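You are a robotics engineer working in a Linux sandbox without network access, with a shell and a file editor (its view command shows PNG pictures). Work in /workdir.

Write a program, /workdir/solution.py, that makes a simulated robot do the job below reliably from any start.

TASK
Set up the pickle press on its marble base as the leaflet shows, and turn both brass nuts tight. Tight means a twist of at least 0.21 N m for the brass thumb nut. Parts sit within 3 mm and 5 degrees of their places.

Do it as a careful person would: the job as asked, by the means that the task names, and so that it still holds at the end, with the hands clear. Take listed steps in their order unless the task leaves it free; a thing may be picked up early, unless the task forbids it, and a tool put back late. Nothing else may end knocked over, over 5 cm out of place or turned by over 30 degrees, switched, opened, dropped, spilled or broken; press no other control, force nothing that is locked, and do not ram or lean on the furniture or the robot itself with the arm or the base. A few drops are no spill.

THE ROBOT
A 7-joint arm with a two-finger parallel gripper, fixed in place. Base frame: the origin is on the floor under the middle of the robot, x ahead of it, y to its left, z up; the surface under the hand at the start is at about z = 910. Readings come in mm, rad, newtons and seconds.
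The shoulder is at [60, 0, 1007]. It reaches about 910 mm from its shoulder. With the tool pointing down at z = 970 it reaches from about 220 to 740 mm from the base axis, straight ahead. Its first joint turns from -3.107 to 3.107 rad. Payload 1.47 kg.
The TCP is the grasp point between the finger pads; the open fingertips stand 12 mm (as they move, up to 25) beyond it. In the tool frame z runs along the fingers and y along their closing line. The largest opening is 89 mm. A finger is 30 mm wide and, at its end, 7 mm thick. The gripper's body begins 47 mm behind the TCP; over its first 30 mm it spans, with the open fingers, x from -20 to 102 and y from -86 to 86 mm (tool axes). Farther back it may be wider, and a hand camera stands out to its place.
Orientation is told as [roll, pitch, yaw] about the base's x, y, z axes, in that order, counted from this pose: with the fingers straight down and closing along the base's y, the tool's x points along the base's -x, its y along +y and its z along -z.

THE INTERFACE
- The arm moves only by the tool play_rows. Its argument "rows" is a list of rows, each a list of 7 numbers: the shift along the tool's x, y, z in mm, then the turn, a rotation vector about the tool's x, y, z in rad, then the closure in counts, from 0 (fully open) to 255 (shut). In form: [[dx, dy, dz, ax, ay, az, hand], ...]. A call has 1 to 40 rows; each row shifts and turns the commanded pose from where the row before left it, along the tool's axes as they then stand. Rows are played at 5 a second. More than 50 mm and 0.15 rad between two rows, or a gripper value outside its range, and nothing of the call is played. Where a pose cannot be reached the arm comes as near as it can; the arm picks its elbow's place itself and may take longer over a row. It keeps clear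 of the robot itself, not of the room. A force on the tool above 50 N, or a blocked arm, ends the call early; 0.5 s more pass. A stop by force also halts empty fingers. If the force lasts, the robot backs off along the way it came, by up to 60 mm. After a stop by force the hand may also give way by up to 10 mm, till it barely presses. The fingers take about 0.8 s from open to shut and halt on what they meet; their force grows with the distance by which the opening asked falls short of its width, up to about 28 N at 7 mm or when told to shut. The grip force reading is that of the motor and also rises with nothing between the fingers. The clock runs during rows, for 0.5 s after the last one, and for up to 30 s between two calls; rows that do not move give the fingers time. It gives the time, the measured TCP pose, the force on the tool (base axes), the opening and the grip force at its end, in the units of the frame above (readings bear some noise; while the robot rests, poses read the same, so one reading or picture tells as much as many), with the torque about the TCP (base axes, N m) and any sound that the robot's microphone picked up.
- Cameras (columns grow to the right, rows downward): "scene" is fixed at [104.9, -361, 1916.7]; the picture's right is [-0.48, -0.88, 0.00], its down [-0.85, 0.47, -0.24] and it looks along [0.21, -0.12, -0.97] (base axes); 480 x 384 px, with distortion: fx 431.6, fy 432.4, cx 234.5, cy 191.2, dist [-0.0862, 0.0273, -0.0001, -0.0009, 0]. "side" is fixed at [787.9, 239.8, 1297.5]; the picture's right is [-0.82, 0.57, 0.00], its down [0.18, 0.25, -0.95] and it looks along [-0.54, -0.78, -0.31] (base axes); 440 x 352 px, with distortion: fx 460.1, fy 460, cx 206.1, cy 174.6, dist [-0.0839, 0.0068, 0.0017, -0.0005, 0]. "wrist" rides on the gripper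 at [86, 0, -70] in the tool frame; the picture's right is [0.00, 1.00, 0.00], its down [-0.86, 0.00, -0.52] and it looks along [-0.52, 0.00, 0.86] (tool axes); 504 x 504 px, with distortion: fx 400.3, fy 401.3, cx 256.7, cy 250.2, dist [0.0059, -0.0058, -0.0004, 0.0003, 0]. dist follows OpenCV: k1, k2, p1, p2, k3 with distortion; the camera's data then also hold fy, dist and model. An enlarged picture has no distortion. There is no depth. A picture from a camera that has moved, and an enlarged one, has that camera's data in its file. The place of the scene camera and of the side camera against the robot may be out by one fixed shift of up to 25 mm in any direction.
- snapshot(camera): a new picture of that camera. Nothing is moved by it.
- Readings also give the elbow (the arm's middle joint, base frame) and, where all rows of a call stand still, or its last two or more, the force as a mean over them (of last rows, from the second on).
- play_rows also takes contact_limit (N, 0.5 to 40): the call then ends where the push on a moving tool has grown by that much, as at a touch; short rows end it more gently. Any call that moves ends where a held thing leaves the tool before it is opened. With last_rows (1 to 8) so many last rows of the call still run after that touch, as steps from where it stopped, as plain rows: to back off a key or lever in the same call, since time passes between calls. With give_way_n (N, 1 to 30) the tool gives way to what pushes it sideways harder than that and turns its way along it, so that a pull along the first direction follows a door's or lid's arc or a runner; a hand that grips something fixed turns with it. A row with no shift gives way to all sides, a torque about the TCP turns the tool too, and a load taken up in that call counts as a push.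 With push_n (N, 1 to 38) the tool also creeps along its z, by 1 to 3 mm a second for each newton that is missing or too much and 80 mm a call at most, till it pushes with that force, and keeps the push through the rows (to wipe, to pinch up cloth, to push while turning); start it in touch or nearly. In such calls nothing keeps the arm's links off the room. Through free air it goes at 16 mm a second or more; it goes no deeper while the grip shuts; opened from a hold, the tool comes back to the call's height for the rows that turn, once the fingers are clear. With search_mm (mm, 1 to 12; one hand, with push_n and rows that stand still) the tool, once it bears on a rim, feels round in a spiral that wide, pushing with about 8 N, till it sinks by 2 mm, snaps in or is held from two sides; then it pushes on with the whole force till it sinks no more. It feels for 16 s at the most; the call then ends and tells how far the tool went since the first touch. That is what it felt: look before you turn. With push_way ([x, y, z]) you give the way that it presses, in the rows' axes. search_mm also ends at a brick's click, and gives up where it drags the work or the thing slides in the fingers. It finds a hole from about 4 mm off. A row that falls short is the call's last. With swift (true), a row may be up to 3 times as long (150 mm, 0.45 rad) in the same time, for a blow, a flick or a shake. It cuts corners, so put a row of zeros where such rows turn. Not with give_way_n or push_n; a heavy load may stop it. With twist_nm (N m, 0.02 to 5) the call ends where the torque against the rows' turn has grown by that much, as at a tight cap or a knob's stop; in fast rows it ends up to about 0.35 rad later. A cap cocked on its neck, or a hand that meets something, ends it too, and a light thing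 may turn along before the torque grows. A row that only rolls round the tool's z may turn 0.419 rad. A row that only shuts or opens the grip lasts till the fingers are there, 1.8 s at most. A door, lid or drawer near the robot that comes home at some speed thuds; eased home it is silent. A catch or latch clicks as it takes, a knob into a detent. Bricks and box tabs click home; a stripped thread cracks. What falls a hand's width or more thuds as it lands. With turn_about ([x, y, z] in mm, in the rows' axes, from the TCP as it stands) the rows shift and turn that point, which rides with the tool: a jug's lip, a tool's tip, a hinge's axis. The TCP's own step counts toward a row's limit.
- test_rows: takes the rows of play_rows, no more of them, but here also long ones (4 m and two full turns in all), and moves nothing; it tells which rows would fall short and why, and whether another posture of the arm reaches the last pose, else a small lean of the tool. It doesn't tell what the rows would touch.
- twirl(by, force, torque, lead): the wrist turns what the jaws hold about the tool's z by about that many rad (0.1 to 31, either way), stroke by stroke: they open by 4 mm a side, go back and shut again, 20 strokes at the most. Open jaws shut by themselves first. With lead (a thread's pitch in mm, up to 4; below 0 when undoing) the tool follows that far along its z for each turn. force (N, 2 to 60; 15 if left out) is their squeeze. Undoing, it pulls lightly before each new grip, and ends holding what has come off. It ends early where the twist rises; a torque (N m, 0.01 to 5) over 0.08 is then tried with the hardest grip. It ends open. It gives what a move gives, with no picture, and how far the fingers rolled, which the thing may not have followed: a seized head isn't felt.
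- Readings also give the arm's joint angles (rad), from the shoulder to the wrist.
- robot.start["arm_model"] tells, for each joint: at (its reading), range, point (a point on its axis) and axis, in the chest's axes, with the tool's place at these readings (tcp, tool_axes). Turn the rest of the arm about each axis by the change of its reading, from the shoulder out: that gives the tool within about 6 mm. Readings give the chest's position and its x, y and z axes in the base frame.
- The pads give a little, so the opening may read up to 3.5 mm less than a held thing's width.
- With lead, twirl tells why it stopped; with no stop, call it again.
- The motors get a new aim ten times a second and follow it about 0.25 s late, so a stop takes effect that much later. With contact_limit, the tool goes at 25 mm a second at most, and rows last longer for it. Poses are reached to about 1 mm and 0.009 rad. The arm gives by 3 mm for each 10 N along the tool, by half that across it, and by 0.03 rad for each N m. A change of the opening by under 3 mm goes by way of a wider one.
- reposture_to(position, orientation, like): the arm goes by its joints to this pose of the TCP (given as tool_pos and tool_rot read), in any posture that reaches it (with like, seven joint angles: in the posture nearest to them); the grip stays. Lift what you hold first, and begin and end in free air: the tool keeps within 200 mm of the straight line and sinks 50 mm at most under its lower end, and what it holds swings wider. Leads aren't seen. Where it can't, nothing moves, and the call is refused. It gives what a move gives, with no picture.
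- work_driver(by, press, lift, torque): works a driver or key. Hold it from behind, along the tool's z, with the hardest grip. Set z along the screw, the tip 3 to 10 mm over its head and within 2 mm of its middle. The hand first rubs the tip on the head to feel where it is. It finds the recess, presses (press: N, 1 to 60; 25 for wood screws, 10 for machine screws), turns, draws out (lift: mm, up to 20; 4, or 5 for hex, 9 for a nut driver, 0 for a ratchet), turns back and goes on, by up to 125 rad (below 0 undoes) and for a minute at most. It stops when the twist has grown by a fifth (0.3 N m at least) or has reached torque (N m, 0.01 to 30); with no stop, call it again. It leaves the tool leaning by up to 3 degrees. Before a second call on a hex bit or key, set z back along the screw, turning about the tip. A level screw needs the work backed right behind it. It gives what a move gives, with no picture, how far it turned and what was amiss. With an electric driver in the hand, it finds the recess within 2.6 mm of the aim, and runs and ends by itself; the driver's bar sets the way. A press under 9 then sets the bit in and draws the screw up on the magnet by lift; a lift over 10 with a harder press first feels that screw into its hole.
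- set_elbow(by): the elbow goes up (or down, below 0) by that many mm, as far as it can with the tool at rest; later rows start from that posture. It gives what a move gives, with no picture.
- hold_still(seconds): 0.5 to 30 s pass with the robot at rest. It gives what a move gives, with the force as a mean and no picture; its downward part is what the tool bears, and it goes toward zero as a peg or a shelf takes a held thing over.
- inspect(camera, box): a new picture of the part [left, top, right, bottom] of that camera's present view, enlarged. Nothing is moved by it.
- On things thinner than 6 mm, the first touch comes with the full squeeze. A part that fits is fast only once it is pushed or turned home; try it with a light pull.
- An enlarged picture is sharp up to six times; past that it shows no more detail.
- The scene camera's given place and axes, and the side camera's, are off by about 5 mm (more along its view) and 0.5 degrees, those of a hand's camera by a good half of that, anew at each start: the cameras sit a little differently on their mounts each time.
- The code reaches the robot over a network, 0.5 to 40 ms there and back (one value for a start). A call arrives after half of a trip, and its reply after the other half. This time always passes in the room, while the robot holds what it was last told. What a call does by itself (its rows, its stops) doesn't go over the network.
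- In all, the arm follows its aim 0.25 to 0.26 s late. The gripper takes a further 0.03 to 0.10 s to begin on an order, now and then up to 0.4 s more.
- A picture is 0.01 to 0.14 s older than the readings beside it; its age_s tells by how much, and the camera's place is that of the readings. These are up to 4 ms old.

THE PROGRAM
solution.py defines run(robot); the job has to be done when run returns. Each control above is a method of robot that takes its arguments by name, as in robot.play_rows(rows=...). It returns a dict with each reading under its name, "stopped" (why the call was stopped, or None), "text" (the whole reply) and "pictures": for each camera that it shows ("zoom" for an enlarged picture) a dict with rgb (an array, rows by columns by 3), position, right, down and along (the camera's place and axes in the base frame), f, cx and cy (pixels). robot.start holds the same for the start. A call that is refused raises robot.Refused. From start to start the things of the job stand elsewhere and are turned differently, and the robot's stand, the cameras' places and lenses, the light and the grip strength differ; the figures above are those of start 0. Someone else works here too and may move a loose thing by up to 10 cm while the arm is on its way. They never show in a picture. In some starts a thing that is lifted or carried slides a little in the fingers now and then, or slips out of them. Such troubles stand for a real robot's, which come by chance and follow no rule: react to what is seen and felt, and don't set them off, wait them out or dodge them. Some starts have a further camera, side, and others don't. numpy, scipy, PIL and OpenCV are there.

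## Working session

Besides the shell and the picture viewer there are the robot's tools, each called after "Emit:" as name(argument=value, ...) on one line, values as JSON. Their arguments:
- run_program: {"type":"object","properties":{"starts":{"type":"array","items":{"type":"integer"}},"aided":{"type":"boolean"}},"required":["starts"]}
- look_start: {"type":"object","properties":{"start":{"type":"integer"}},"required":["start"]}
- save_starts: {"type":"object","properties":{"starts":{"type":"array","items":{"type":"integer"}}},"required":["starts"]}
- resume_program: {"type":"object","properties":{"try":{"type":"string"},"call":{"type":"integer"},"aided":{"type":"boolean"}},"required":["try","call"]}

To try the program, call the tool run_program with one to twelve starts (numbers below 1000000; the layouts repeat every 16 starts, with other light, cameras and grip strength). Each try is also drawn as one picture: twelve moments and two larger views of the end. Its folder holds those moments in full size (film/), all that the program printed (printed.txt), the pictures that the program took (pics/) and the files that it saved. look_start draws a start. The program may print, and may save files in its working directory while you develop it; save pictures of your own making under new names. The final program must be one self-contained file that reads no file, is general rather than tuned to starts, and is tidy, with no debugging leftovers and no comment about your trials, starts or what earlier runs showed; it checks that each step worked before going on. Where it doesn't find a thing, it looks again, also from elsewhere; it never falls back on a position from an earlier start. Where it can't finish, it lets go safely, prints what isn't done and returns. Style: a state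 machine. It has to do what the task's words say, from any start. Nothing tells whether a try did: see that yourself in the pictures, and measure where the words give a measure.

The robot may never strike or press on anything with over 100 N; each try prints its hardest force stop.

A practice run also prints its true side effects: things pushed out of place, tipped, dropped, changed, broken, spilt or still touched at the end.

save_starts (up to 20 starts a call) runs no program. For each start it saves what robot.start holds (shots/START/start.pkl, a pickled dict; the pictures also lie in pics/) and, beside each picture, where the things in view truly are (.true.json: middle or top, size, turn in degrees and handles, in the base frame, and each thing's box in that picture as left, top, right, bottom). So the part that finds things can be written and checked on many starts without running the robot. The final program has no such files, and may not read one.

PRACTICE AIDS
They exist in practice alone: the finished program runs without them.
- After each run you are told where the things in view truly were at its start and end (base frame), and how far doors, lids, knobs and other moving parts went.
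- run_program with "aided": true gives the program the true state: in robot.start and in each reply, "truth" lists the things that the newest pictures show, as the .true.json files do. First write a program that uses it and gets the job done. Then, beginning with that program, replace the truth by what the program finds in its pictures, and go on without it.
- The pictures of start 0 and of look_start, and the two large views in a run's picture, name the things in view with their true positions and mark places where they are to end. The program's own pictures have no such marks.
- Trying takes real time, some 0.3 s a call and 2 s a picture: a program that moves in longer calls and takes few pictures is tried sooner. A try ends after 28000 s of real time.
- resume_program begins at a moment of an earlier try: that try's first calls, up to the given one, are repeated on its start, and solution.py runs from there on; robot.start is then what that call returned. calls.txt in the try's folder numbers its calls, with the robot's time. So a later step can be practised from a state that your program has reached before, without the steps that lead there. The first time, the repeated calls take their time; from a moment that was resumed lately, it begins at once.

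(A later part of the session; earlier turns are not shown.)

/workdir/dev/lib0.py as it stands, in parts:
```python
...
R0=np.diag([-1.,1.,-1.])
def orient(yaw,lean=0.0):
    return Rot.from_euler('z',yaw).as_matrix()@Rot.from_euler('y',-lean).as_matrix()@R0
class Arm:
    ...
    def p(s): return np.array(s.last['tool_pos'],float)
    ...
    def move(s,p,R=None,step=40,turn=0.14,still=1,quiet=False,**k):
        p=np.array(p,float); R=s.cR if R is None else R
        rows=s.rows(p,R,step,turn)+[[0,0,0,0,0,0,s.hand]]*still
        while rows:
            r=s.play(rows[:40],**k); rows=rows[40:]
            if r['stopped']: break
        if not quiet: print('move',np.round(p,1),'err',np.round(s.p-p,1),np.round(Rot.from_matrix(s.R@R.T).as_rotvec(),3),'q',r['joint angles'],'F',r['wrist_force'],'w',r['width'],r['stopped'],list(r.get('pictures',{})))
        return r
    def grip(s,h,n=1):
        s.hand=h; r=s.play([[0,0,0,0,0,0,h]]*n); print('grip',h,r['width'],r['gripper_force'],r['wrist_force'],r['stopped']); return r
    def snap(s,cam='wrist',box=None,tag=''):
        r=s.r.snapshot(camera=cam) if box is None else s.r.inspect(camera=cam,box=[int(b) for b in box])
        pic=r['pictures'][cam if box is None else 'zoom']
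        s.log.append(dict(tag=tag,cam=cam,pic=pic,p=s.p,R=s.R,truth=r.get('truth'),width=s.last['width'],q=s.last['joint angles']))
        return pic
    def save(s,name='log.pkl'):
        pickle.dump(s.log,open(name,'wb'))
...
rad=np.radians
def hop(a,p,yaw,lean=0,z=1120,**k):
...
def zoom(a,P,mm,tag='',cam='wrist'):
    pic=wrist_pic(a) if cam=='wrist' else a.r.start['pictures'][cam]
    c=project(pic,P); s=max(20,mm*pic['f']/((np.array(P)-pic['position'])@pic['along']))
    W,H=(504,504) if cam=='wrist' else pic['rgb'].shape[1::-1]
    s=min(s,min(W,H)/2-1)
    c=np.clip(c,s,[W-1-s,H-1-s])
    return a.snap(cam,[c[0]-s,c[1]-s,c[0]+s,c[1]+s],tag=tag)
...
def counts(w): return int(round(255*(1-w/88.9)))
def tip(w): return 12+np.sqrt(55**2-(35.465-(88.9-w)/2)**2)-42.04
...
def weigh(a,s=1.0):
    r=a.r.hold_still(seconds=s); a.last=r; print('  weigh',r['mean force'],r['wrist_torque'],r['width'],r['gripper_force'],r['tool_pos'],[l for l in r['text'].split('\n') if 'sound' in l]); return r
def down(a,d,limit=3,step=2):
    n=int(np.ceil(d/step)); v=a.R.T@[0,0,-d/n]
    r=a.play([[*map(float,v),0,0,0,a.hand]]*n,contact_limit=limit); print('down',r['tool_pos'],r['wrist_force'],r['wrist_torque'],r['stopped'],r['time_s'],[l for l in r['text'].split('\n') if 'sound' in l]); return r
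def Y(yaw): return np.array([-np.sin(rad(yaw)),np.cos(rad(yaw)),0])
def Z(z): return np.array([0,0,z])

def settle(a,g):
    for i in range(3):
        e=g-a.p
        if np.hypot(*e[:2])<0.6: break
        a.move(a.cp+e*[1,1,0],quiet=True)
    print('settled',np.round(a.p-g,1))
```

View /workdir/pics/m_scene_a.png

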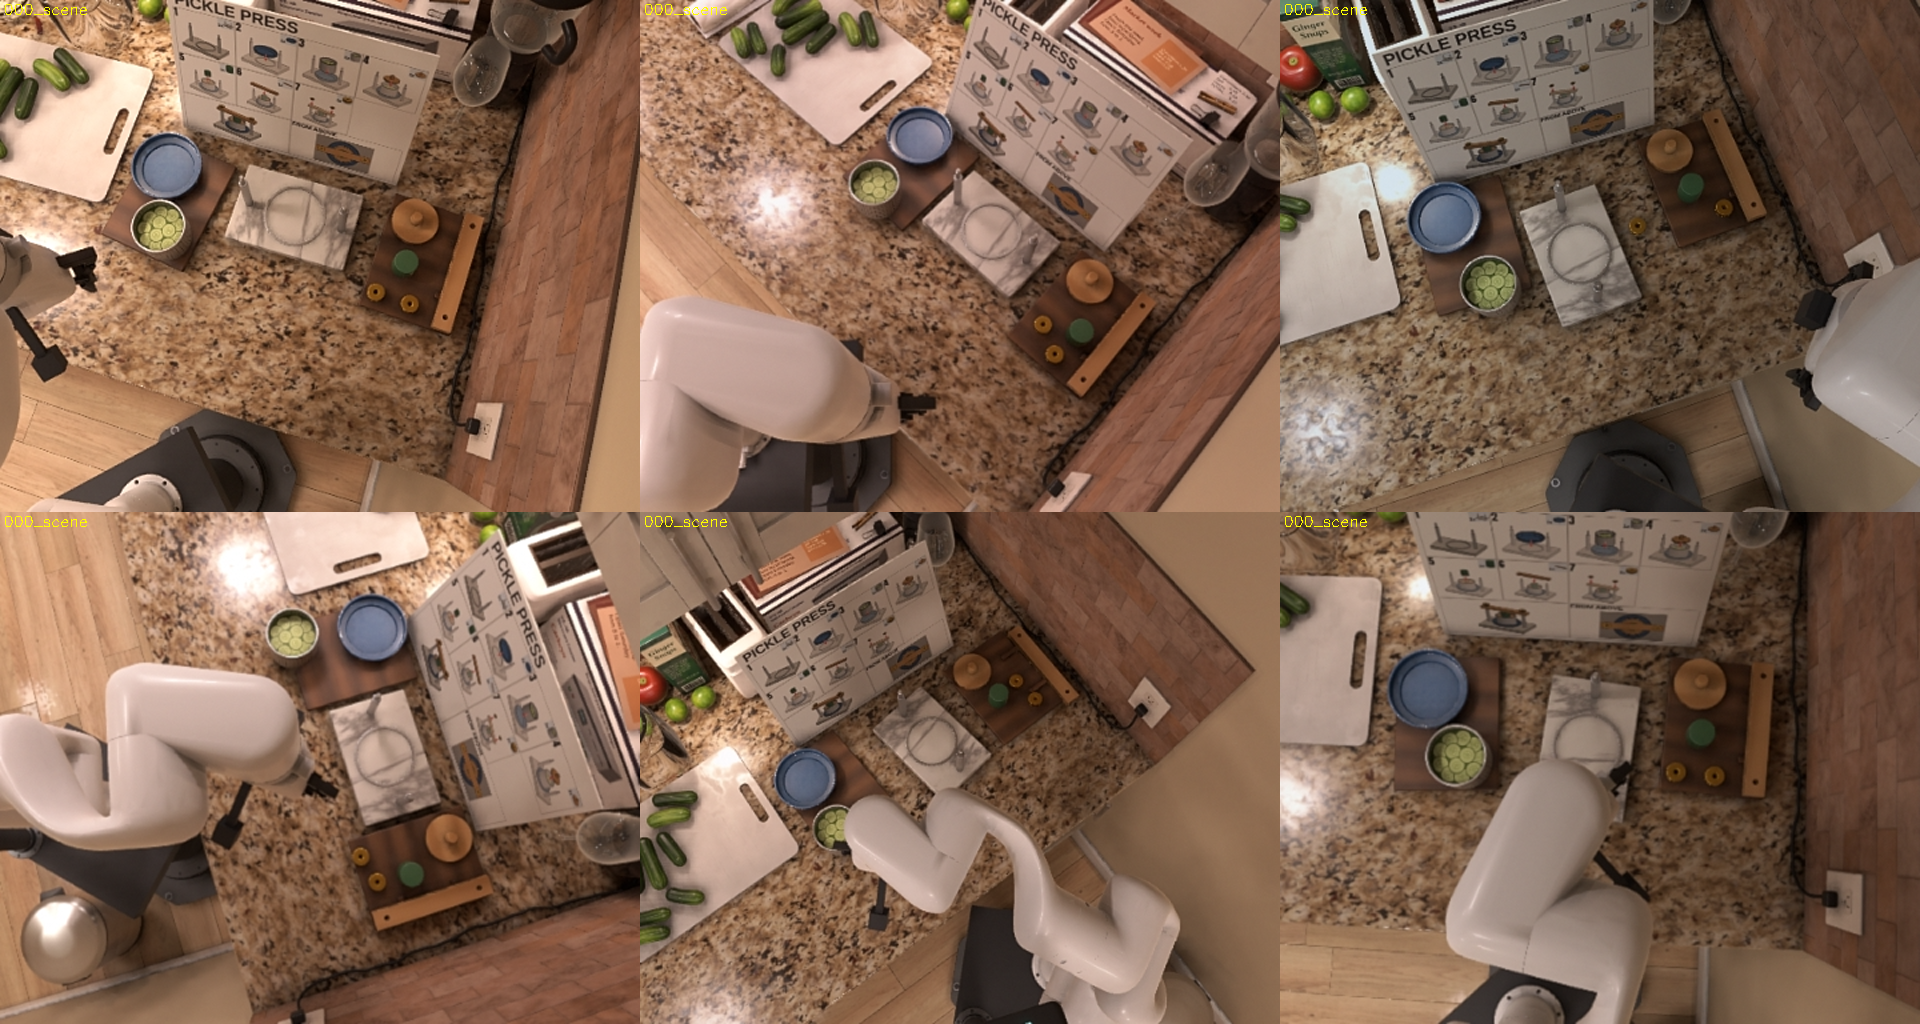

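View /workdir/pics/m_scene_b.png

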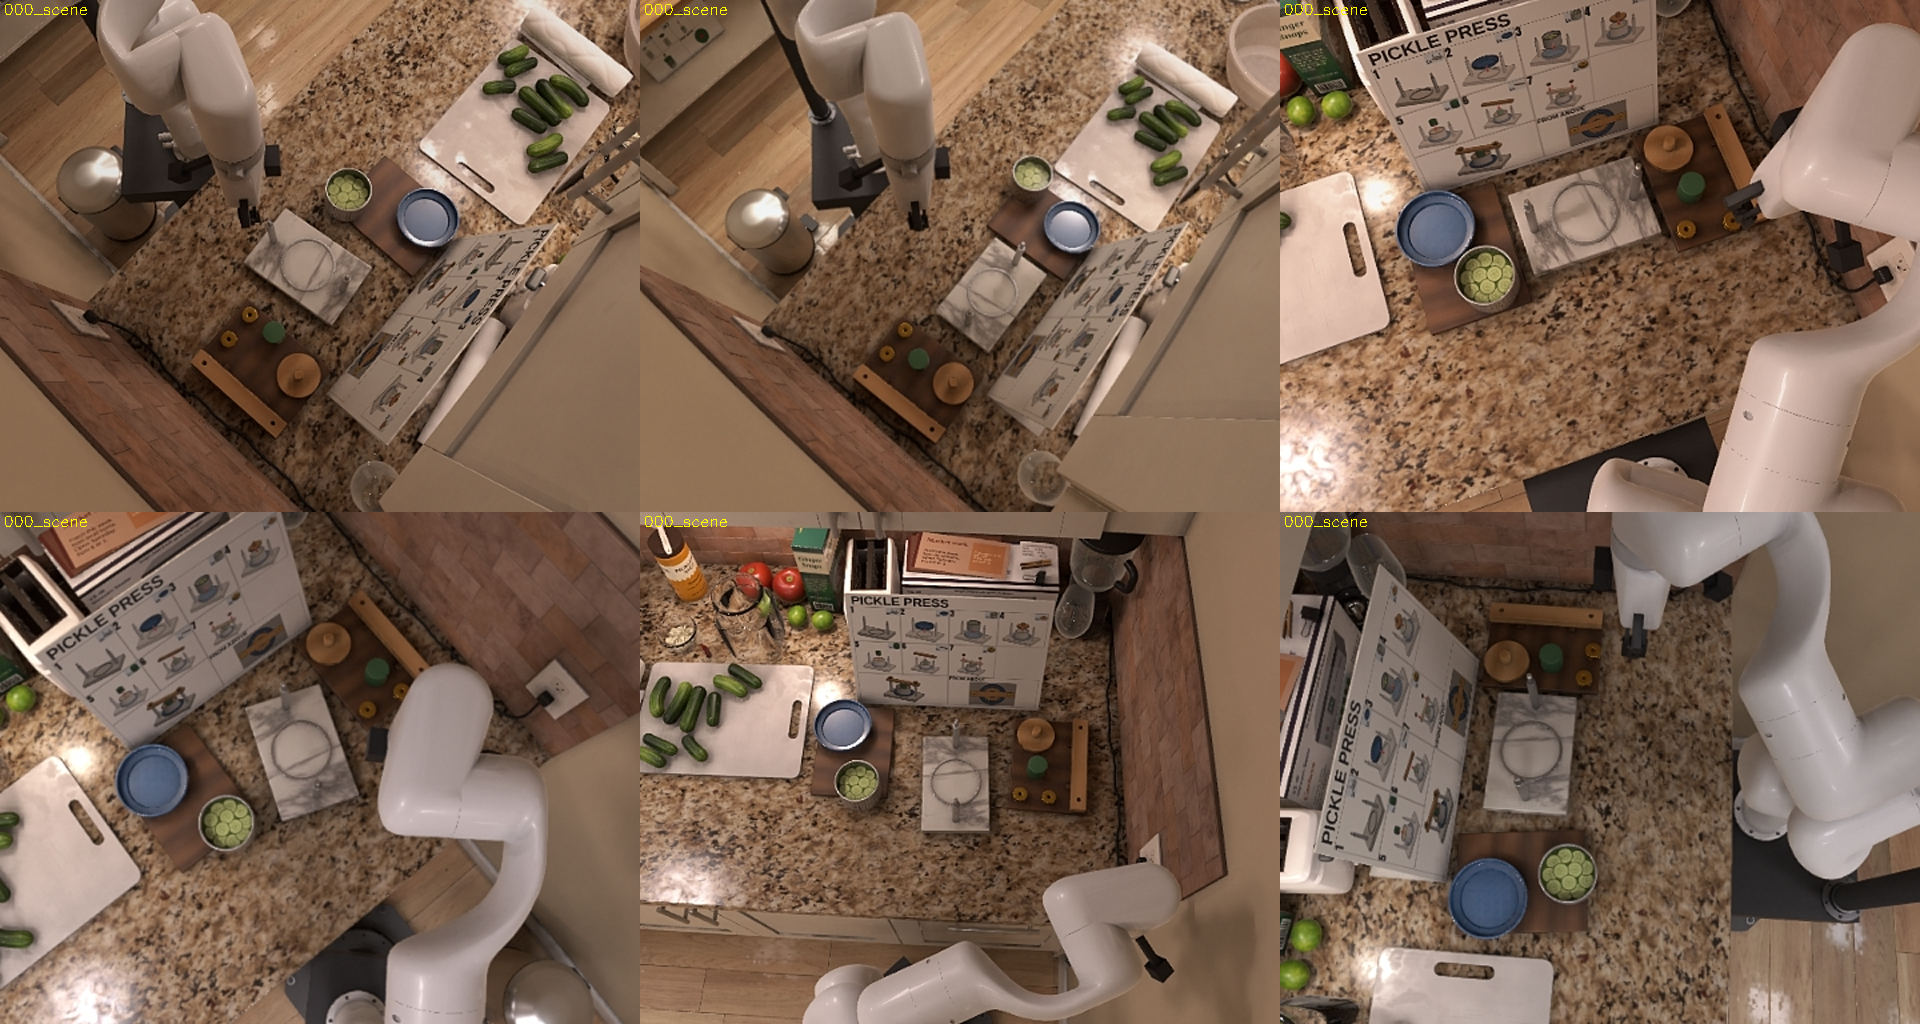

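```bash
cd /workdir && cat > dev/e9.py <<'E'
def get(a,name,near=None):
    T=[t for t in a.r.snapshot(camera='scene')['truth']+a.r.snapshot(camera='wrist')['truth'] if name in t['name']]
    if near is not None: T.sort(key=lambda t:np.linalg.norm(np.array(t['centre'][:2])-near[:2]))
    t=T[0]; print('   truth',t['name'],t['centre'],t.get('yaw'),'tilt',t.get('tilt'),t.get('foot_top_z'))
    return np.array([*t['centre'][:2],0.]),t
def run(robot):
    a=Arm(robot)
    B,tb=get(a,'press base'); u=np.array([np.cos(rad(tb['yaw'])),np.sin(rad(tb['yaw'])),0])
    for name,rr,depth,y1,y2,zt in (('drip',62.2,13,-15,45,958),('basket',44,15,0,45,1005)):
        c,t=get(a,name); top=t['foot_top_z'][1]
        a.hand=counts(14); hop(a,c+rr*Y(y1)+Z(1060),y1,z=1110,quiet=True)
        c,t=get(a,name); top=t['foot_top_z'][1]
        g=c+rr*Y(y1)+Z(top-depth+24.4)
        a.move(g+Z(30),quiet=True); a.move(g+Z(5),step=10,quiet=True); down(a,14,step=1); dz=a.p[2]-top; a.grip(255,3)
        a.move(a.cp+Z(15),step=3,quiet=True); weigh(a); c,t=get(a,name)
        off=Rot.from_euler('z',rad(y2-y1)).apply((a.p-c)*[1,1,0])
        g=B+off+Z(zt+dz)
        a.move([*a.cp[:2],1120 if name=='drip' else 1100],quiet=True); hop(a,[300,-380,1100],y2,z=1100,quiet=True); a.move([*g[:2],1080],quiet=True); a.move(g+Z(12),quiet=True); settle(a,g+Z(12)); weigh(a); a.snap(tag=name+'h')
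        down(a,25,step=1); weigh(a)
        a.grip(counts(14),2); a.move(a.cp+Z(40),step=10,quiet=True); get(a,name); a.snap(tag=name+'e')
    for name,dz,w,y1,lean,y2,zt in (('plate',26,19,-60,15,-45,1028),('block',26,42,-60,0,-45,1045)):
        R=orient(rad(y1),rad(lean))
        c,t=get(a,name); a.hand=counts(w+16); hop(a,c+Z(1040)-R[:,2]*16,y1,lean,z=1110,quiet=True)
        c,t=get(a,name); foot=t['foot_top_z'][0]
        g=c+Z(foot+dz)-R[:,2]*(tip(w)-8)
        a.move(g+Z(40),quiet=True); a.move(g,step=10,quiet=True); a.grip(255,3)
        a.move(a.cp+Z(15),step=3,quiet=True); weigh(a); c,t=get(a,name); a.snap(tag=name+'l')
        off=Rot.from_euler('z',rad(y2-y1)).apply(a.p-c-Z(t['foot_top_z'][0]))
        g=B+off+Z(zt-10)
        a.move(a.cp+[0,0,50],quiet=True); a.move([230,-420,1100],quiet=True); hop(a,g,y2,lean,z=1090,quiet=True); settle(a,g); weigh(a); a.snap(tag=name+'h'); get(a,name)
        down(a,50); weigh(a); get(a,name); zoom(a,B+Z(1020),90,cam='side')
        a.grip(counts(w+14),2); a.move(a.cp+Z(50),step=10,quiet=True); get(a,name); a.snap(tag=name+'e')
    c,t=get(a,'cross'); y1=t['yaw']; lean=15; R=orient(rad(y1),rad(lean))
    g=c+Z(940)-R[:,2]*(tip(32)-8)
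    a.hand=counts(48); hop(a,g+Z(40),y1,lean,z=1100,quiet=True); a.snap(tag='bara'); a.move(g,step=10); a.grip(255,3)
    a.move(a.cp+Z(15),step=3,quiet=True); weigh(a); a.snap(tag='barl')
    a.move(a.cp+[0,80,130],quiet=True)
    y2=45; R=orient(rad(y2),rad(lean)); g=B+Z(1066+10)-R[:,2]*(tip(32)-8)
    hop(a,g,y2,lean,z=1100); c,t=get(a,'cross'); g=g+(B-c); y2+=(tb['yaw']-t['yaw']+90)%180-90
    a.move(a.cp+B-c,orient(rad(y2),rad(lean))); weigh(a); a.snap(tag='barh'); get(a,'cross')
    down(a,45); weigh(a); get(a,'cross'); a.snap(tag='bard'); zoom(a,B+Z(1020),120,cam='side')
    a.grip(counts(46),2); a.move(a.cp+Z(40),step=10,quiet=True); get(a,'cross'); zoom(a,B+Z(1020),120,cam='side')
    a.hand=counts(42); hop(a,[199,-560,1040],-50,0,z=1110); a.snap(tag='nuts'); get(a,'nut')
    a.save()
E
cat dev/lib0.py dev/e9.py > solution.py
```

```text
(no output)
```

Emit:
run_program(starts=[3], aided=true)

```text
start 3: the program ran to its end; ended at 167 s after 176 calls; force stops 1, the hardest at 50 N; side effects: none; picture: runs/013_start3/film.png
truly, at the start (base frame, mm): press base middle [389.0, -502.0, 985.0], turned -135.0 degrees; drip dish middle [594.0, -370.0, 934.0], turned -135.0 degrees; cucumber basket middle [472.0, -330.0, 955.0], turned -135.0 degrees; wooden pressing plate middle [312.0, -672.0, 940.0], turned -135.0 degrees; green pressing block middle [248.0, -616.0, 942.0], turned -135.0 degrees; cross bar middle [196.0, -695.0, 939.0], turned -45.0 degrees; brass thumb nut middle [226.0, -549.0, 930.0], turned -135.0 degrees; brass thumb nut middle [175.0, -584.0, 930.0], turned -1.0 degrees; dish board middle [537.0, -353.0, 916.0], turned -135.0 degrees; pickling cucumber middle [795.0, -68.0, 934.0], turned -177.0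 degrees
truly, at the end (base frame, mm): press base middle [389.0, -502.0, 985.0], turned -135.0 degrees; drip dish middle [390.0, -502.0, 946.0], turned -72.0 degrees; cucumber basket middle [391.0, -503.0, 972.0], turned -90.0 degrees; wooden pressing plate middle [391.0, -502.0, 1001.0], turned -122.0 degrees; green pressing block middle [391.0, -502.0, 1014.0], turned -121.0 degrees; cross bar middle [288.0, -613.0, 938.0], turned -65.0 degrees; brass thumb nut middle [226.0, -549.0, 930.0], turned -135.0 degrees; brass thumb nut middle [175.0, -584.0, 930.0], turned -1.0 degrees; bar board middle [241.0, -650.0, 920.0], turned -135.0 degrees; blender cord middle [153.0, -765.0, 925.0]; blender plug middle [-53.0, -562.0, 1060.0], turned 135.0 degrees; bowl cupboard drawer middle [237.0, -484.0, 786.0], slid to 0.0 (shut 0.0, open 475.0); pickle press leaflet middle [544.0, -615.0, 1055.0], turned -135.0 degrees; wine glass middle [410.0, -860.0, 1032.0], turned -135.0 degrees; dish board middle [537.0, -353.0, 916.0], turned -135.0 degrees; blender speed dial middle [471.0, -912.0, 995.0], turned to 0.0 degrees (shut 0.0, open 120.0)
truly, parts that move: cancel button slides from 0 (shut) to 2 (open) mm: -0 at the start, -0 to -0 on the way, -0 at the end; browning dial turns from 0 (shut) to 250 (open) degrees: 0 at the start, 0 to 0 on the way, 0 at the end; bowl cupboard drawer slides from 0 (shut) to 475 (open) mm: 0 at the start, 0 to 0 on the way, 0 at the end; blender speed dial turns from 0 (shut) to 120 (open) degrees: 0 at the start, 0 to 0 on the way, 0 at the end; toaster lever slides from 0 (shut) to 48 (open) mm: -0 at the start, -0 to -0 on the way, -0 at the end
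.5 0.1 [0.8, -0.5, -0.4] None
   truth green pressing block [391.0, -502.0, 1014.0] -121.0 tilt 0 [994.0, 1034.0]
   truth cross bar [196.0, -695.0, 939.0] -45.0 tilt 0 [930.0, 948.0]
RESYNC [21.5 19.1 -1.4] time_s: 133.8|tool_pos: [214.5, -672.9, 1098.6]|tool_rot: [-0.003, -0.239, -0.784]|wrist_force: [-0.4, -0.1, 0.5]|wrist_torque: [0.0, 0.0, 0.01]|width: 48.5|gripper_force: 0.1|joint angles: [-1.365, 0
RESYNC [-3.7  0.5  2.1] time_s: 136.8|tool_pos: [189.3, -691.5, 958.0]|tool_rot: [0.0, -0.26, -0.784]|wrist_force: [-0.4, 0.1, -0.5]|wrist_torque: [0.0, 0.02, 0.01]|width: 48.5|gripper_force: 0.0|joint angles: [-1.312, 0.7, 
move [ 193.  -692.   955.9] err [-3.7  0.5  2.1] [0.001 0.001 0.001] q [-1.312, 0.7, -0.192, 1.145, 0.316, 1.117, 2.363] F [-0.4, 0.1, -0.5] w 48.5 None []
grip 255 32.0 28.1 [0.7, -0.5, -0.7] None
  weigh [0.08, 0.12, -0.95] [-0.03, -0.02, 0.02] 32.0 28.2 [190.3, -691.0, 971.4] []
RESYNC [-8.6 -8.2  9.3] time_s: 145.3|tool_pos: [279.1, -567.4, 1109.3]|tool_rot: [-0.04, -0.267, -0.024]|wrist_force: [-6.2, -14.1, 8.2]|wrist_torque: [-0.66, -0.08, -0.64]|width: 33.5|gripper_force: 28.2|joint angles: [-1.
RESYNC [ 11.3 -69.6   2.6] time_s: 147.8|tool_pos: [397.3, -574.6, 1094.5]|tool_rot: [-0.03, -0.276, 0.099]|wrist_force: [0.4, 0.3, -0.1]|wrist_torque: [0.02, -0.03, 0.0]|width: 0.3|gripper_force: 22.3|joint angles: [-1.105, 0.
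move [ 386.  -505.  1091.9] err [ 11.3 -69.6   2.6] [-0.02  -0.026 -0.694] q [-1.105, 0.717, -0.066, 0.698, 0.295, 1.606, 1.922] F [0.4, 0.3, -0.1] w 0.3 None []
   truth cross bar [288.0, -613.0, 938.0] -65.0 tilt 90 [922.0, 954.0]
move [ 498.3 -463.6 1094.5] err [ 0.5  0.4 -1.4] [-0.    -0.     0.005] q [-0.735, 0.387, -0.159, 1.251, 0.178, 1.272, 2.667] F [0.3, -0.1, 0.9] w 0.3 None []
  weigh [0.21, -0.11, -0.06] [0.04, 0.03, 0.01] 0.3 22.6 [498.5, -463.4, 1093.0] []
   truth cross bar [288.0, -613.0, 938.0] -65.0 tilt 90 [922.0, 954.0]
down [497.8, -460.5, 1050.2] [0.2, -0.5, 0.2] [-0.02, 0.0, -0.02] None 156.2 []
  weigh [-0.03, -0.01, -0.08] [0.01, 0.05, 0.01] 0.3 22.8 [497.7, -460.6, 1049.9] []
   truth cross bar [288.0, -613.0, 938.0] -65.0 tilt 90 [922.0, 954.0]
grip 123 46.1 0.0 [-0.1, -0.1, 0.2] None
   truth cross bar [288.0, -613.0, 938.0] -65.0 tilt 90 [922.0, 954.0]
move [ 199. -560. 1040.] err [-0.9 -2.1 -1.5] [ 0.001 -0.     0.004] q [-1.042, 0.382, -0.379, 1.363, 0.141, 1.424, 2.595] F [0.6, -0.1, -0.6] w 41.9 None []
   truth brass thumb nut [226.0, -549.0, 930.0] -135.0 tilt 0 [922.0, 938.0]
```

```bash
cd /workdir && cut -c1-220 runs/013_start3/printed.txt | head -70; grep -n "" runs/013_start3/calls.txt | sed -n 135,165p | cut -c1-200
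```

```text
   truth press base [389.0, -502.0, 985.0] -135.0 tilt 0 [910.0, 1060.0]
   truth drip dish [594.0, -370.0, 934.0] -135.0 tilt 0 [922.0, 946.0]
RESYNC [-9.1  5.5  3.5] time_s: 2.1|tool_pos: [601.0, -304.4, 1113.5]|tool_rot: [-0.002, -0.002, -0.246]|wrist_force: [0.0, -0.4, -0.1]|wrist_torque: [0.02, -0.03, 0.0]|width: 13.6|gripper_force: 0.1|joint angles: [-0.50
RESYNC [ 1.6  3.8 -1.2] time_s: 3.2|tool_pos: [611.7, -306.1, 1058.8]|tool_rot: [-0.002, 0.002, -0.26]|wrist_force: [-0.2, 0.0, -0.7]|wrist_torque: [-0.01, 0.02, 0.01]|width: 13.6|gripper_force: 0.0|joint angles: [-0.485
   truth drip dish [594.0, -370.0, 934.0] -135.0 tilt 0 [922.0, 946.0]
down [609.7, -311.2, 957.2] [0.0, -0.8, 1.1] [-0.02, 0.02, -0.06] stopped in row 11: the force on the tool changed by as much as was asked; the commanded pose now lies on the row's line, as far along as the tool got 8.6 
grip 255 6.0 27.6 [0.6, 1.2, -0.8] None
  weigh [-0.3, -0.19, -1.81] [0.12, -0.04, -0.02] 6.0 27.6 [609.6, -311.5, 970.8] []
   truth drip dish [593.0, -371.0, 947.0] -136.0 tilt 0 [934.0, 960.0]
RESYNC [ -0.1  -1.4 -26.5] time_s: 15.0|tool_pos: [609.6, -312.6, 1093.5]|tool_rot: [0.005, 0.0, -0.262]|wrist_force: [-0.4, -0.5, -2.6]|wrist_torque: [0.07, -0.03, -0.03]|width: 6.0|gripper_force: 27.5|joint angles: [-0
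settled [-0.1  0.4 -0.8]
  weigh [0.15, -0.05, -1.84] [0.07, 0.09, 0.01] 5.7 26.8 [345.6, -457.6, 980.2] []
down [345.3, -457.6, 976.4] [-1.0, -0.7, -0.6] [-0.02, -0.04, -0.04] stopped in row 7: the force on the tool changed by as much as was asked; the commanded pose now lies on the row's line, as far along as the tool got 28
  weigh [-0.19, -0.04, 0.11] [0.01, -0.01, 0.01] 5.7 27.2 [345.3, -457.6, 976.4] []
grip 215 13.9 0.0 [0.5, 0.6, -0.4] None
   truth drip dish [389.0, -501.0, 946.0] -72.0 tilt 0 [934.0, 958.0]
   truth cucumber basket [472.0, -330.0, 955.0] -135.0 tilt 0 [922.0, 988.0]
   truth cucumber basket [472.0, -330.0, 955.0] -135.0 tilt 0 [922.0, 988.0]
down [471.8, -286.7, 991.1] [0.5, 0.5, 0.4] [0.02, 0.0, 0.01] stopped in row 14: the force on the tool changed by as much as was asked; the commanded pose now lies on the row's line, as far along as the tool got 42.8 []
grip 255 5.8 27.4 [0.1, 0.1, 0.0] None
  weigh [-0.18, -0.13, -2.92] [0.12, 0.03, -0.02] 5.8 26.9 [472.5, -286.4, 1005.9] []
   truth cucumber basket [473.0, -330.0, 970.0] -135.0 tilt 0 [936.0, 1003.0]
RESYNC [4.2 0.2 0.2] time_s: 49.0|tool_pos: [476.0, -286.5, 1100.2]|tool_rot: [0.0, 0.002, 0.004]|wrist_force: [-0.1, 0.0, -2.2]|wrist_torque: [0.11, 0.02, -0.01]|width: 5.8|gripper_force: 27.4|joint angles: [-0.456, 0.1
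RESYNC [-6.4 -2.3  1.8] time_s: 54.0|tool_pos: [351.4, -473.8, 1081.8]|tool_rot: [-0.002, 0.004, 0.782]|wrist_force: [0.1, 0.4, -2.9]|wrist_torque: [0.12, 0.1, 0.01]|width: 5.8|gripper_force: 26.7|joint angles: [-0.693, 
RESYNC [-2.6  4.1 -2.2] time_s: 55.2|tool_pos: [355.2, -467.4, 1017.9]|tool_rot: [-0.002, 0.004, 0.782]|wrist_force: [0.2, -0.3, -3.1]|wrist_torque: [0.07, 0.11, -0.01]|width: 5.8|gripper_force: 26.6|joint angles: [-0.66
settled [ 0.8 -0.7 -1.6]
  weigh [0.01, 0.1, -3.09] [0.07, 0.11, -0.02] 5.8 27.4 [358.6, -472.1, 1018.6] []
down [361.4, -472.7, 1008.2] [-0.1, -0.6, -2.2] [0.03, 0.01, 0.04] stopped in row 14: the force on the tool changed by as much as was asked; the commanded pose now lies on the row's line, as far along as the tool got 62.
  weigh [-0.05, 0.18, -2.76] [0.11, 0.06, -0.02] 5.8 27.1 [361.4, -472.7, 1008.2] []
grip 215 14.1 0.0 [0.4, -0.8, -0.5] None
   truth cucumber basket [392.0, -503.0, 972.0] -90.0 tilt 0 [939.0, 1005.0]
   truth wooden pressing plate [312.0, -672.0, 940.0] -135.0 tilt 0 [922.0, 959.0]
RESYNC [ 3.8 20.3 -0.2] time_s: 73.1|tool_pos: [313.7, -648.1, 1109.8]|tool_rot: [0.0, -0.262, -0.862]|wrist_force: [0.2, 1.1, -0.6]|wrist_torque: [-0.01, 0.0, -0.07]|width: 34.7|gripper_force: 0.0|joint angles: [-1.129,
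   truth wooden pressing plate [312.0, -672.0, 940.0] -135.0 tilt 0 [922.0, 959.0]
grip 255 19.9 27.6 [0.9, -0.4, -0.1] None
  weigh [0.13, 0.13, -0.35] [0.0, 0.0, 0.02] 19.9 27.5 [310.3, -667.1, 978.2] []
   truth wooden pressing plate [313.0, -672.0, 957.0] -135.0 tilt 0 [938.0, 975.0]
settled [-0.4  0.1  0. ]
  weigh [-0.07, 0.11, -0.48] [0.03, 0.01, 0.0] 19.9 28.5 [384.8, -497.8, 1058.2] []
   truth wooden pressing plate [389.0, -502.0, 1037.0] -120.0 tilt 0 [1018.0, 1056.0]
down [385.3, -498.0, 1042.3] [-0.2, 0.0, -0.6] [-0.01, -0.02, 0.01] stopped in row 10: the force on the tool changed by as much as was asked; the commanded pose now lies on the row's line, as far along as the tool got 93
  weigh [-0.08, -0.12, -0.51] [-0.01, 0.02, -0.03] 19.9 27.7 [385.5, -498.0, 1042.6] []
   truth wooden pressing plate [390.0, -502.0, 1021.0] -120.0 tilt 0 [1003.0, 1040.0]
grip 160 32.6 0.2 [0.5, -0.3, 0.0] None
   truth wooden pressing plate [390.0, -502.0, 1001.0] -122.0 tilt 0 [983.0, 1020.0]
   truth green pressing block [248.0, -616.0, 942.0] -135.0 tilt 0 [922.0, 962.0]
RESYNC [14.5 17.2 -0.1] time_s: 100.8|tool_pos: [262.5, -598.8, 1109.9]|tool_rot: [0.007, -0.037, -1.011]|wrist_force: [0.2, -0.2, 0.5]|wrist_torque: [0.0, 0.03, 0.02]|width: 57.6|gripper_force: 0.1|joint angles: [-1.185
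   truth green pressing block [248.0, -616.0, 942.0] -135.0 tilt 0 [922.0, 962.0]
grip 255 41.1 27.8 [0.3, 0.1, 0.6] None
  weigh [0.13, -0.07, -0.44] [0.03, -0.02, 0.01] 41.1 27.9 [249.5, -616.3, 979.4] []
   truth green pressing block [249.0, -616.0, 956.0] -135.0 tilt 0 [936.0, 977.0]
RESYNC [ 0.6 -4.2 -0.2] time_s: 113.0|tool_pos: [230.6, -424.2, 1099.8]|tool_rot: [0.0, 0.005, -1.046]|wrist_force: [0.2, -0.6, -0.7]|wrist_torque: [-0.01, 0.0, 0.0]|width: 41.1|gripper_force: 28.6|joint angles: [-0.866,
settled [-0.1 -0.1  0.6]
  weigh [-0.23, -0.08, -0.35] [-0.02, -0.01, 0.02] 41.1 28.1 [389.6, -502.2, 1079.0] []
   truth green pressing block [390.0, -502.0, 1056.0] -121.0 tilt 0 [1036.0, 1077.0]
down [390.4, -501.9, 1037.1] [0.0, 0.3, 0.5] [0.01, 0.01, 0.0] stopped in row 25: the force on the tool changed by as much as was asked; the commanded pose now lies on the row's line, as far along as the tool got 125.7 [
  weigh [0.01, -0.03, 0.11] [0.0, 0.0, 0.04] 41.1 27.6 [390.4, -501.9, 1037.1] []
   truth green pressing block [390.0, -502.0, 1014.0] -121.0 tilt 0 [994.0, 1035.0]
grip 94 56.5 0.1 [0.8, -0.5, -0.4] None
   truth green pressing block [391.0, -502.0, 1014.0] -121.0 tilt 0 [994.0, 1034.0]
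   truth cross bar [196.0, -695.0, 939.0] -45.0 tilt 0 [930.0, 948.0]
RESYNC [21.5 19.1 -1.4] time_s: 133.8|tool_pos: [214.5, -672.9, 1098.6]|tool_rot: [-0.003, -0.239, -0.784]|wrist_force: [-0.4, -0.1, 0.5]|wrist_torque: [0.0, 0.0, 0.01]|width: 48.5|gripper_force: 0.1|joint angles: [-1.36
RESYNC [-3.7  0.5  2.1] time_s: 136.8|tool_pos: [189.3, -691.5, 958.0]|tool_rot: [0.0, -0.26, -0.784]|wrist_force: [-0.4, 0.1, -0.5]|wrist_torque: [0.0, 0.02, 0.01]|width: 48.5|gripper_force: 0.0|joint angles: [-1.312, 0
move [ 193.  -692.   955.9] err [-3.7  0.5  2.1] [0.001 0.001 0.001] q [-1.312, 0.7, -0.192, 1.145, 0.316, 1.117, 2.363] F [-0.4, 0.1, -0.5] w 48.5 None []
grip 255 32.0 28.1 [0.7, -0.5, -0.7] None
  weigh [0.08, 0.12, -0.95] [-0.03, -0.02, 0.02] 32.0 28.2 [190.3, -691.0, 971.4] []
RESYNC [-8.6 -8.2  9.3] time_s: 145.3|tool_pos: [279.1, -567.4, 1109.3]|tool_rot: [-0.04, -0.267, -0.024]|wrist_force: [-6.2, -14.1, 8.2]|wrist_torque: [-0.66, -0.08, -0.64]|width: 33.5|gripper_force: 28.2|joint angles: 
RESYNC [ 11.3 -69.6   2.6] time_s: 147.8|tool_pos: [397.3, -574.6, 1094.5]|tool_rot: [-0.03, -0.276, 0.099]|wrist_force: [0.4, 0.3, -0.1]|wrist_torque: [0.02, -0.03, 0.0]|width: 0.3|gripper_force: 22.3|joint angles: [-1.
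move [ 386.  -505.  1091.9] err [ 11.3 -69.6   2.6] [-0.02  -0.026 -0.694] q [-1.105, 0.717, -0.066, 0.698, 0.295, 1.606, 1.922] F [0.4, 0.3, -0.1] w 0.3 None []
   truth cross bar [288.0, -613.0, 938.0] -65.0 tilt 90 [922.0, 954.0]
135:135 130.6 s snapshot
136:136 130.6 s snapshot
137:137 130.7 s snapshot
138:138 130.7 s snapshot
139:139 131.7 s play_rows
140:140 133.8 s play_rows
141:141 135.2 s play_rows
142:142 135.2 s snapshot
143:143 136.8 s play_rows
144:144 138.3 s play_rows
145:145 140.1 s play_rows
146:146 141.6 s hold_still
147:147 141.6 s snapshot
148:148 143.3 s play_rows
149:149 145.3 s play_rows
150:150 146.3 s play_rows
151:151 147.8 s play_rows
152:152 147.8 s snapshot
153:153 147.8 s snapshot
154:154 149.4 s play_rows
155:155 150.9 s hold_still
156:156 151.0 s snapshot
157:157 151.0 s snapshot
158:158 151.1 s snapshot
159:159 156.2 s play_rows
160:160 157.8 s hold_still
161:161 157.8 s snapshot
162:162 157.8 s snapshot
163:163 157.9 s snapshot
164:164 157.9 s inspect
165:165 159.5 s play_rows
```

View /workdir/runs/013_start3/film.png

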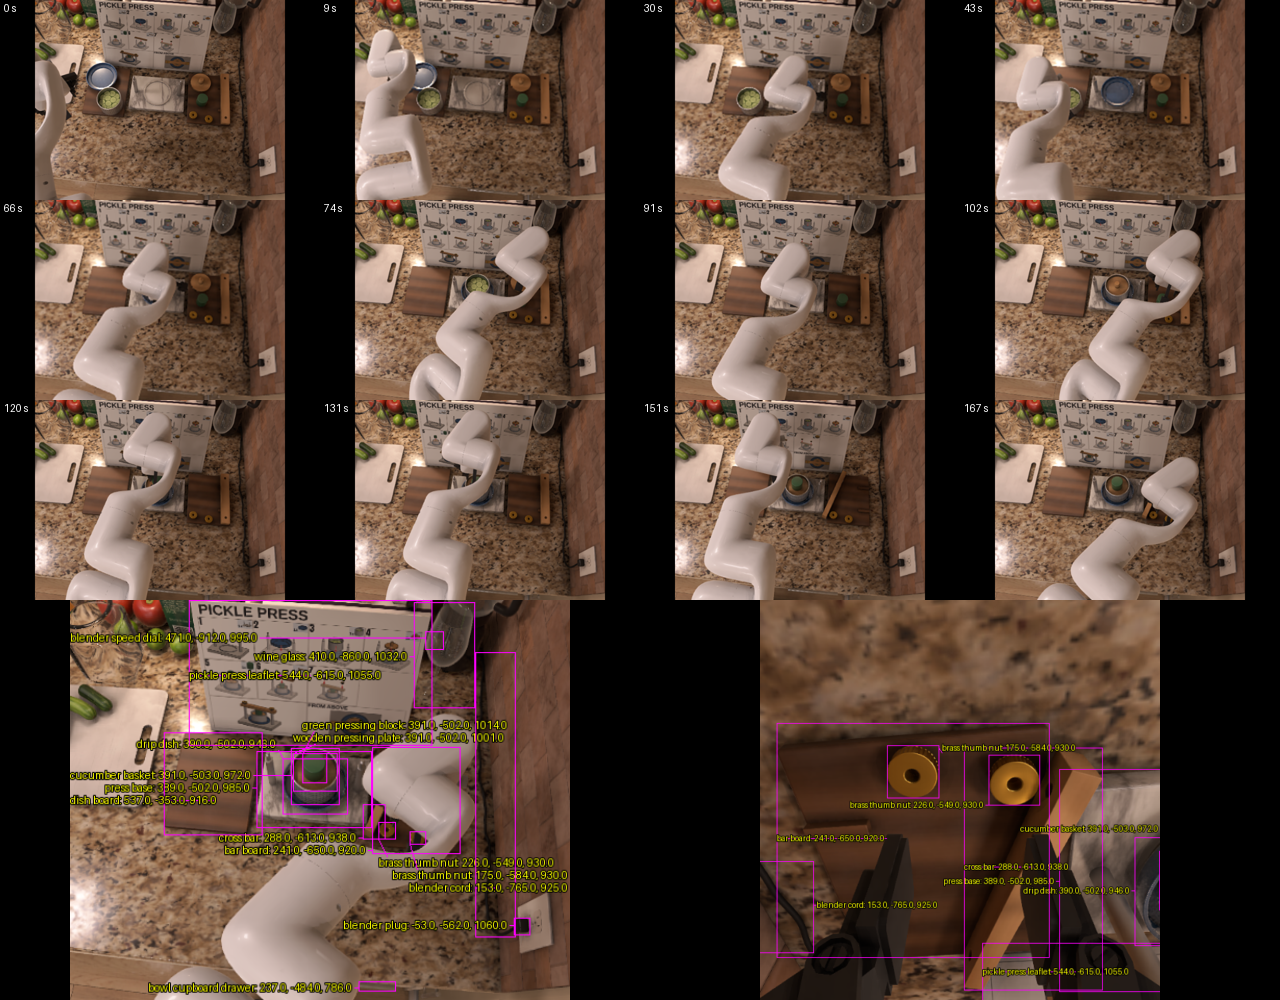

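```bash
cd /workdir && ls -la --time-style=full-iso runs/013_start3 | head; ls -la --time-style=full-iso dev/e9.py; sed -n '/^def get/,/^def run/p' dev/e9.py | head -n -1 >> dev/lib0.py; cat > dev/e10.py <<'E'
def repo(a,p,R,like=True):
    rpy=Rot.from_matrix(R@R0.T).as_euler('xyz')
    k=dict(like=a.last['joint angles']) if like is True else dict(like=like) if like else {}
    t=a.last['time_s']
    a.last=a.r.reposture_to(position=[float(x) for x in p],orientation=[float(x) for x in rpy],**k); a.cp=np.array(p,float); a.cR=R
    print('repo',np.round(a.p-p,1),np.round(Rot.from_matrix(a.R@R.T).as_rotvec(),3),a.last['joint angles'],round(a.last['time_s']-t,1),a.last['stopped'],a.last['text'][-200:].replace('\n','|'))
def run(robot):
    a=Arm(robot); a.hand=255
    print(a.p); c,t=get(a,'cross'); 
    B=np.array([389.3,-501.7,0]); lean=15
    repo(a,[200,-560,1130],orient(rad(-45),rad(lean))); get(a,'cross')
    a.move([260,-470,1135],orient(rad(0),rad(lean)),still=2); get(a,'cross')
    R=orient(rad(45),rad(lean)); g=B+Z(1100)-R[:,2]*(tip(32)-8)
    a.move(g,R,still=2); c,t=get(a,'cross'); y2=45+(-135-t['yaw']+90)%180-90
    a.move(a.cp+B-c,orient(rad(y2),rad(lean))); weigh(a); a.snap(tag='barh'); get(a,'cross')
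    down(a,75); weigh(a); get(a,'cross'); a.snap(tag='bard'); zoom(a,B+Z(1020),120,cam='side')
    a.grip(counts(46),2); a.move(a.cp+Z(40),step=10,quiet=True); get(a,'cross'); zoom(a,B+Z(1020),120,cam='side')
    a.hand=counts(42); hop(a,[199,-560,1040],-50,0,z=1110); a.snap(tag='nuts'); get(a,'nut')
    a.save()
E
cat dev/lib0.py dev/e10.py > solution.py
```

```text
total 14556
drwxr-xr-x  4 agent agent     4096 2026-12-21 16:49:08.450662421 +0000 .
drwxr-xr-x 14 agent agent     4096 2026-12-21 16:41:29.030646587 +0000 ..
-rw-r--r--  1 agent agent     3588 1970-01-01 00:00:00.000000000 +0000 calls.txt
drwxr-xr-x  2 agent agent     4096 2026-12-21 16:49:08.370662418 +0000 film
-rw-r--r--  1 agent agent  1511192 1970-01-01 00:00:00.000000000 +0000 film.png
-rw-r--r--  1 agent agent 13346225 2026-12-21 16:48:53.106661892 +0000 log.pkl
drwxr-xr-x  2 agent agent     4096 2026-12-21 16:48:53.054773309 +0000 pics
-rw-r--r--  1 agent agent     8859 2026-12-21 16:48:53.078661891 +0000 printed.txt
-rw-r--r--  1 agent agent     8275 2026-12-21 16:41:29.039357226 +0000 solution.py
-rw-r--r-- 1 agent agent 3333 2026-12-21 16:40:56.274645458 +0000 dev/e9.py
```

Emit:
resume_program(try="013_start3", call=148, aided=true)

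```text
start 3: the program crashed; ended at 156 s after 21 calls; force stops 0; side effects: pp bar is still touched; picture: runs/014_start3/film.png
truly, at the start (base frame, mm): press base middle [389.0, -502.0, 985.0], turned -135.0 degrees; drip dish middle [594.0, -370.0, 934.0], turned -135.0 degrees; cucumber basket middle [472.0, -330.0, 955.0], turned -135.0 degrees; wooden pressing plate middle [312.0, -672.0, 940.0], turned -135.0 degrees; green pressing block middle [248.0, -616.0, 942.0], turned -135.0 degrees; cross bar middle [196.0, -695.0, 939.0], turned -45.0 degrees; brass thumb nut middle [226.0, -549.0, 930.0], turned -135.0 degrees; brass thumb nut middle [175.0, -584.0, 930.0], turned -1.0 degrees; dish board middle [537.0, -353.0, 916.0], turned -135.0 degrees; pickling cucumber middle [795.0, -68.0, 934.0], turned -177.0 degrees
truly, at the end (base frame, mm): press base middle [389.0, -502.0, 985.0], turned -135.0 degrees; drip dish middle [390.0, -502.0, 946.0], turned -73.0 degrees; cucumber basket middle [390.0, -502.0, 972.0], turned -90.0 degrees; wooden pressing plate middle [391.0, -502.0, 1001.0], turned -121.0 degrees; green pressing block middle [391.0, -502.0, 1014.0], turned -121.0 degrees; cross bar middle [388.0, -501.0, 1053.0], turned 45.0 degrees; brass thumb nut middle [226.0, -549.0, 930.0], turned -135.0 degrees; brass thumb nut middle [175.0, -584.0, 930.0], turned -1.0 degrees; pickle press leaflet middle [544.0, -615.0, 1055.0], turned -135.0 degrees; bar board middle [241.0, -650.0, 920.0], turned -135.0 degrees; dish board middle [537.0, -353.0, 916.0], turned -135.0 degrees; bowl cupboard drawer middle [237.0, -484.0, 786.0], slid to 0.0 (shut 0.0, open 475.0); nearly spent towel roll middle [613.0, -714.0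, 932.0], turned -127.0 degrees; wine glass middle [410.0, -860.0, 1032.0], turned -135.0 degrees; cancel button middle [737.0, -546.0, 987.0], slid to -0.0 (shut 0.0, open 2.0); browning dial middle [733.0, -543.0, 948.0], turned to 0.0 degrees (shut 0.0, open 250.0)
truly, parts that move: cancel button slides from 0 (shut) to 2 (open) mm: -0 at the start, -0 to -0 on the way, -0 at the end; browning dial turns from 0 (shut) to 250 (open) degrees: 0 at the start, 0 to 0 on the way, 0 at the end; bowl cupboard drawer slides from 0 (shut) to 475 (open) mm: 0 at the start, 0 to 0 on the way, 0 at the end; blender speed dial turns from 0 (shut) to 120 (open) degrees: 0 at the start, 0 to 0 on the way, 0 at the end
[ 189.3 -614.  1100.6]
   truth cross bar [195.0, -619.0, 1068.0] -45.0 tilt 0 [1059.0, 1077.0]
repo [0.  0.2 0.3] [-0.    -0.     0.002] [-1.016, 0.197, -0.429, 1.415, 0.244, 1.34, 2.464] 1.2 None  27.5|joint angles: [-1.016, 0.197, -0.429, 1.415, 0.244, 1.34, 2.464]|elbow: [94.9, -101.4, 1284.9]|chest position: [-0.1, 0.1, 1007.0]|chest axes: [[1.0, 0.0, 0.0], [0.0, 1.0, 0.0], [0.0, 0.0, 1.0]]
   truth cross bar [205.0, -565.0, 1098.0] -45.0 tilt 0 [1088.0, 1107.0]
move [ 260. -470. 1135.] err [-0.6 -0.3  0.9] [ 0.    -0.001  0.002] q [-0.962, 0.063, -0.342, 1.524, 0.276, 1.489, 1.824] F [-0.4, -0.2, -1.6] w 32.0 None []
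   truth cross bar [267.0, -471.0, 1104.0] 0.0 tilt 0 [1095.0, 1113.0]
move [ 386.3 -504.7 1115.9] err [ 1.4 -0.7 -1.7] [-0.005 -0.001 -0.001] q [-1.037, 0.714, -0.195, 0.6, 0.391, 1.913, 1.285] F [-1.4, -0.2, -1.3] w 32.0 None []
   truth cross bar [393.0, -500.0, 1082.0] 45.0 tilt 1 [1072.0, 1092.0]
move [ 382.6 -506.4 1115.9] err [ 1.7 -1.6 -0.6] [-0.005 -0.001 -0.001] q [-1.049, 0.731, -0.192, 0.565, 0.393, 1.93, 1.285] F [0.4, -0.1, -2.1] w 32.0 None []
  weigh [-0.08, 0.09, -0.67] [0.0, 0.02, -0.02] 32.0 27.2 [384.3, -508.0, 1115.2] []
   truth cross bar [390.0, -503.0, 1083.0] 45.0 tilt 1 [1073.0, 1092.0]
down [382.7, -506.5, 1084.6] [-0.1, -0.8, -1.8] [-0.05, -0.01, -0.02] stopped in row 17: the force on the tool changed by as much as was asked; the commanded pose now lies on the row's line, as far along as the tool got 154.0 []
  weigh [0.27, -0.4, -0.8] [0.0, -0.04, 0.01] 32.0 27.3 [382.8, -506.7, 1085.1] []
   truth cross bar [388.0, -501.0, 1053.0] 45.0 tilt 1 [1042.0, 1063.0]
Traceback (most recent call last):
  File "solution.py", line 117, in run
    down(a,75); weigh(a); get(a,'cross'); a.snap(tag='bard'); zoom(a,B+Z(1020),120,cam='side')
                                                              ~~~~^^^^^^^^^^^^^^^^^^^^^^^^^^^^
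  File "solution.py", line 66, in zoom
    pic=wrist_pic(a) if cam=='wrist' else a.r.start['pictures'][cam]
                                          ~~~~~~~~~~~~~~~~~~~~~^^^^^
KeyError: 'side'
```

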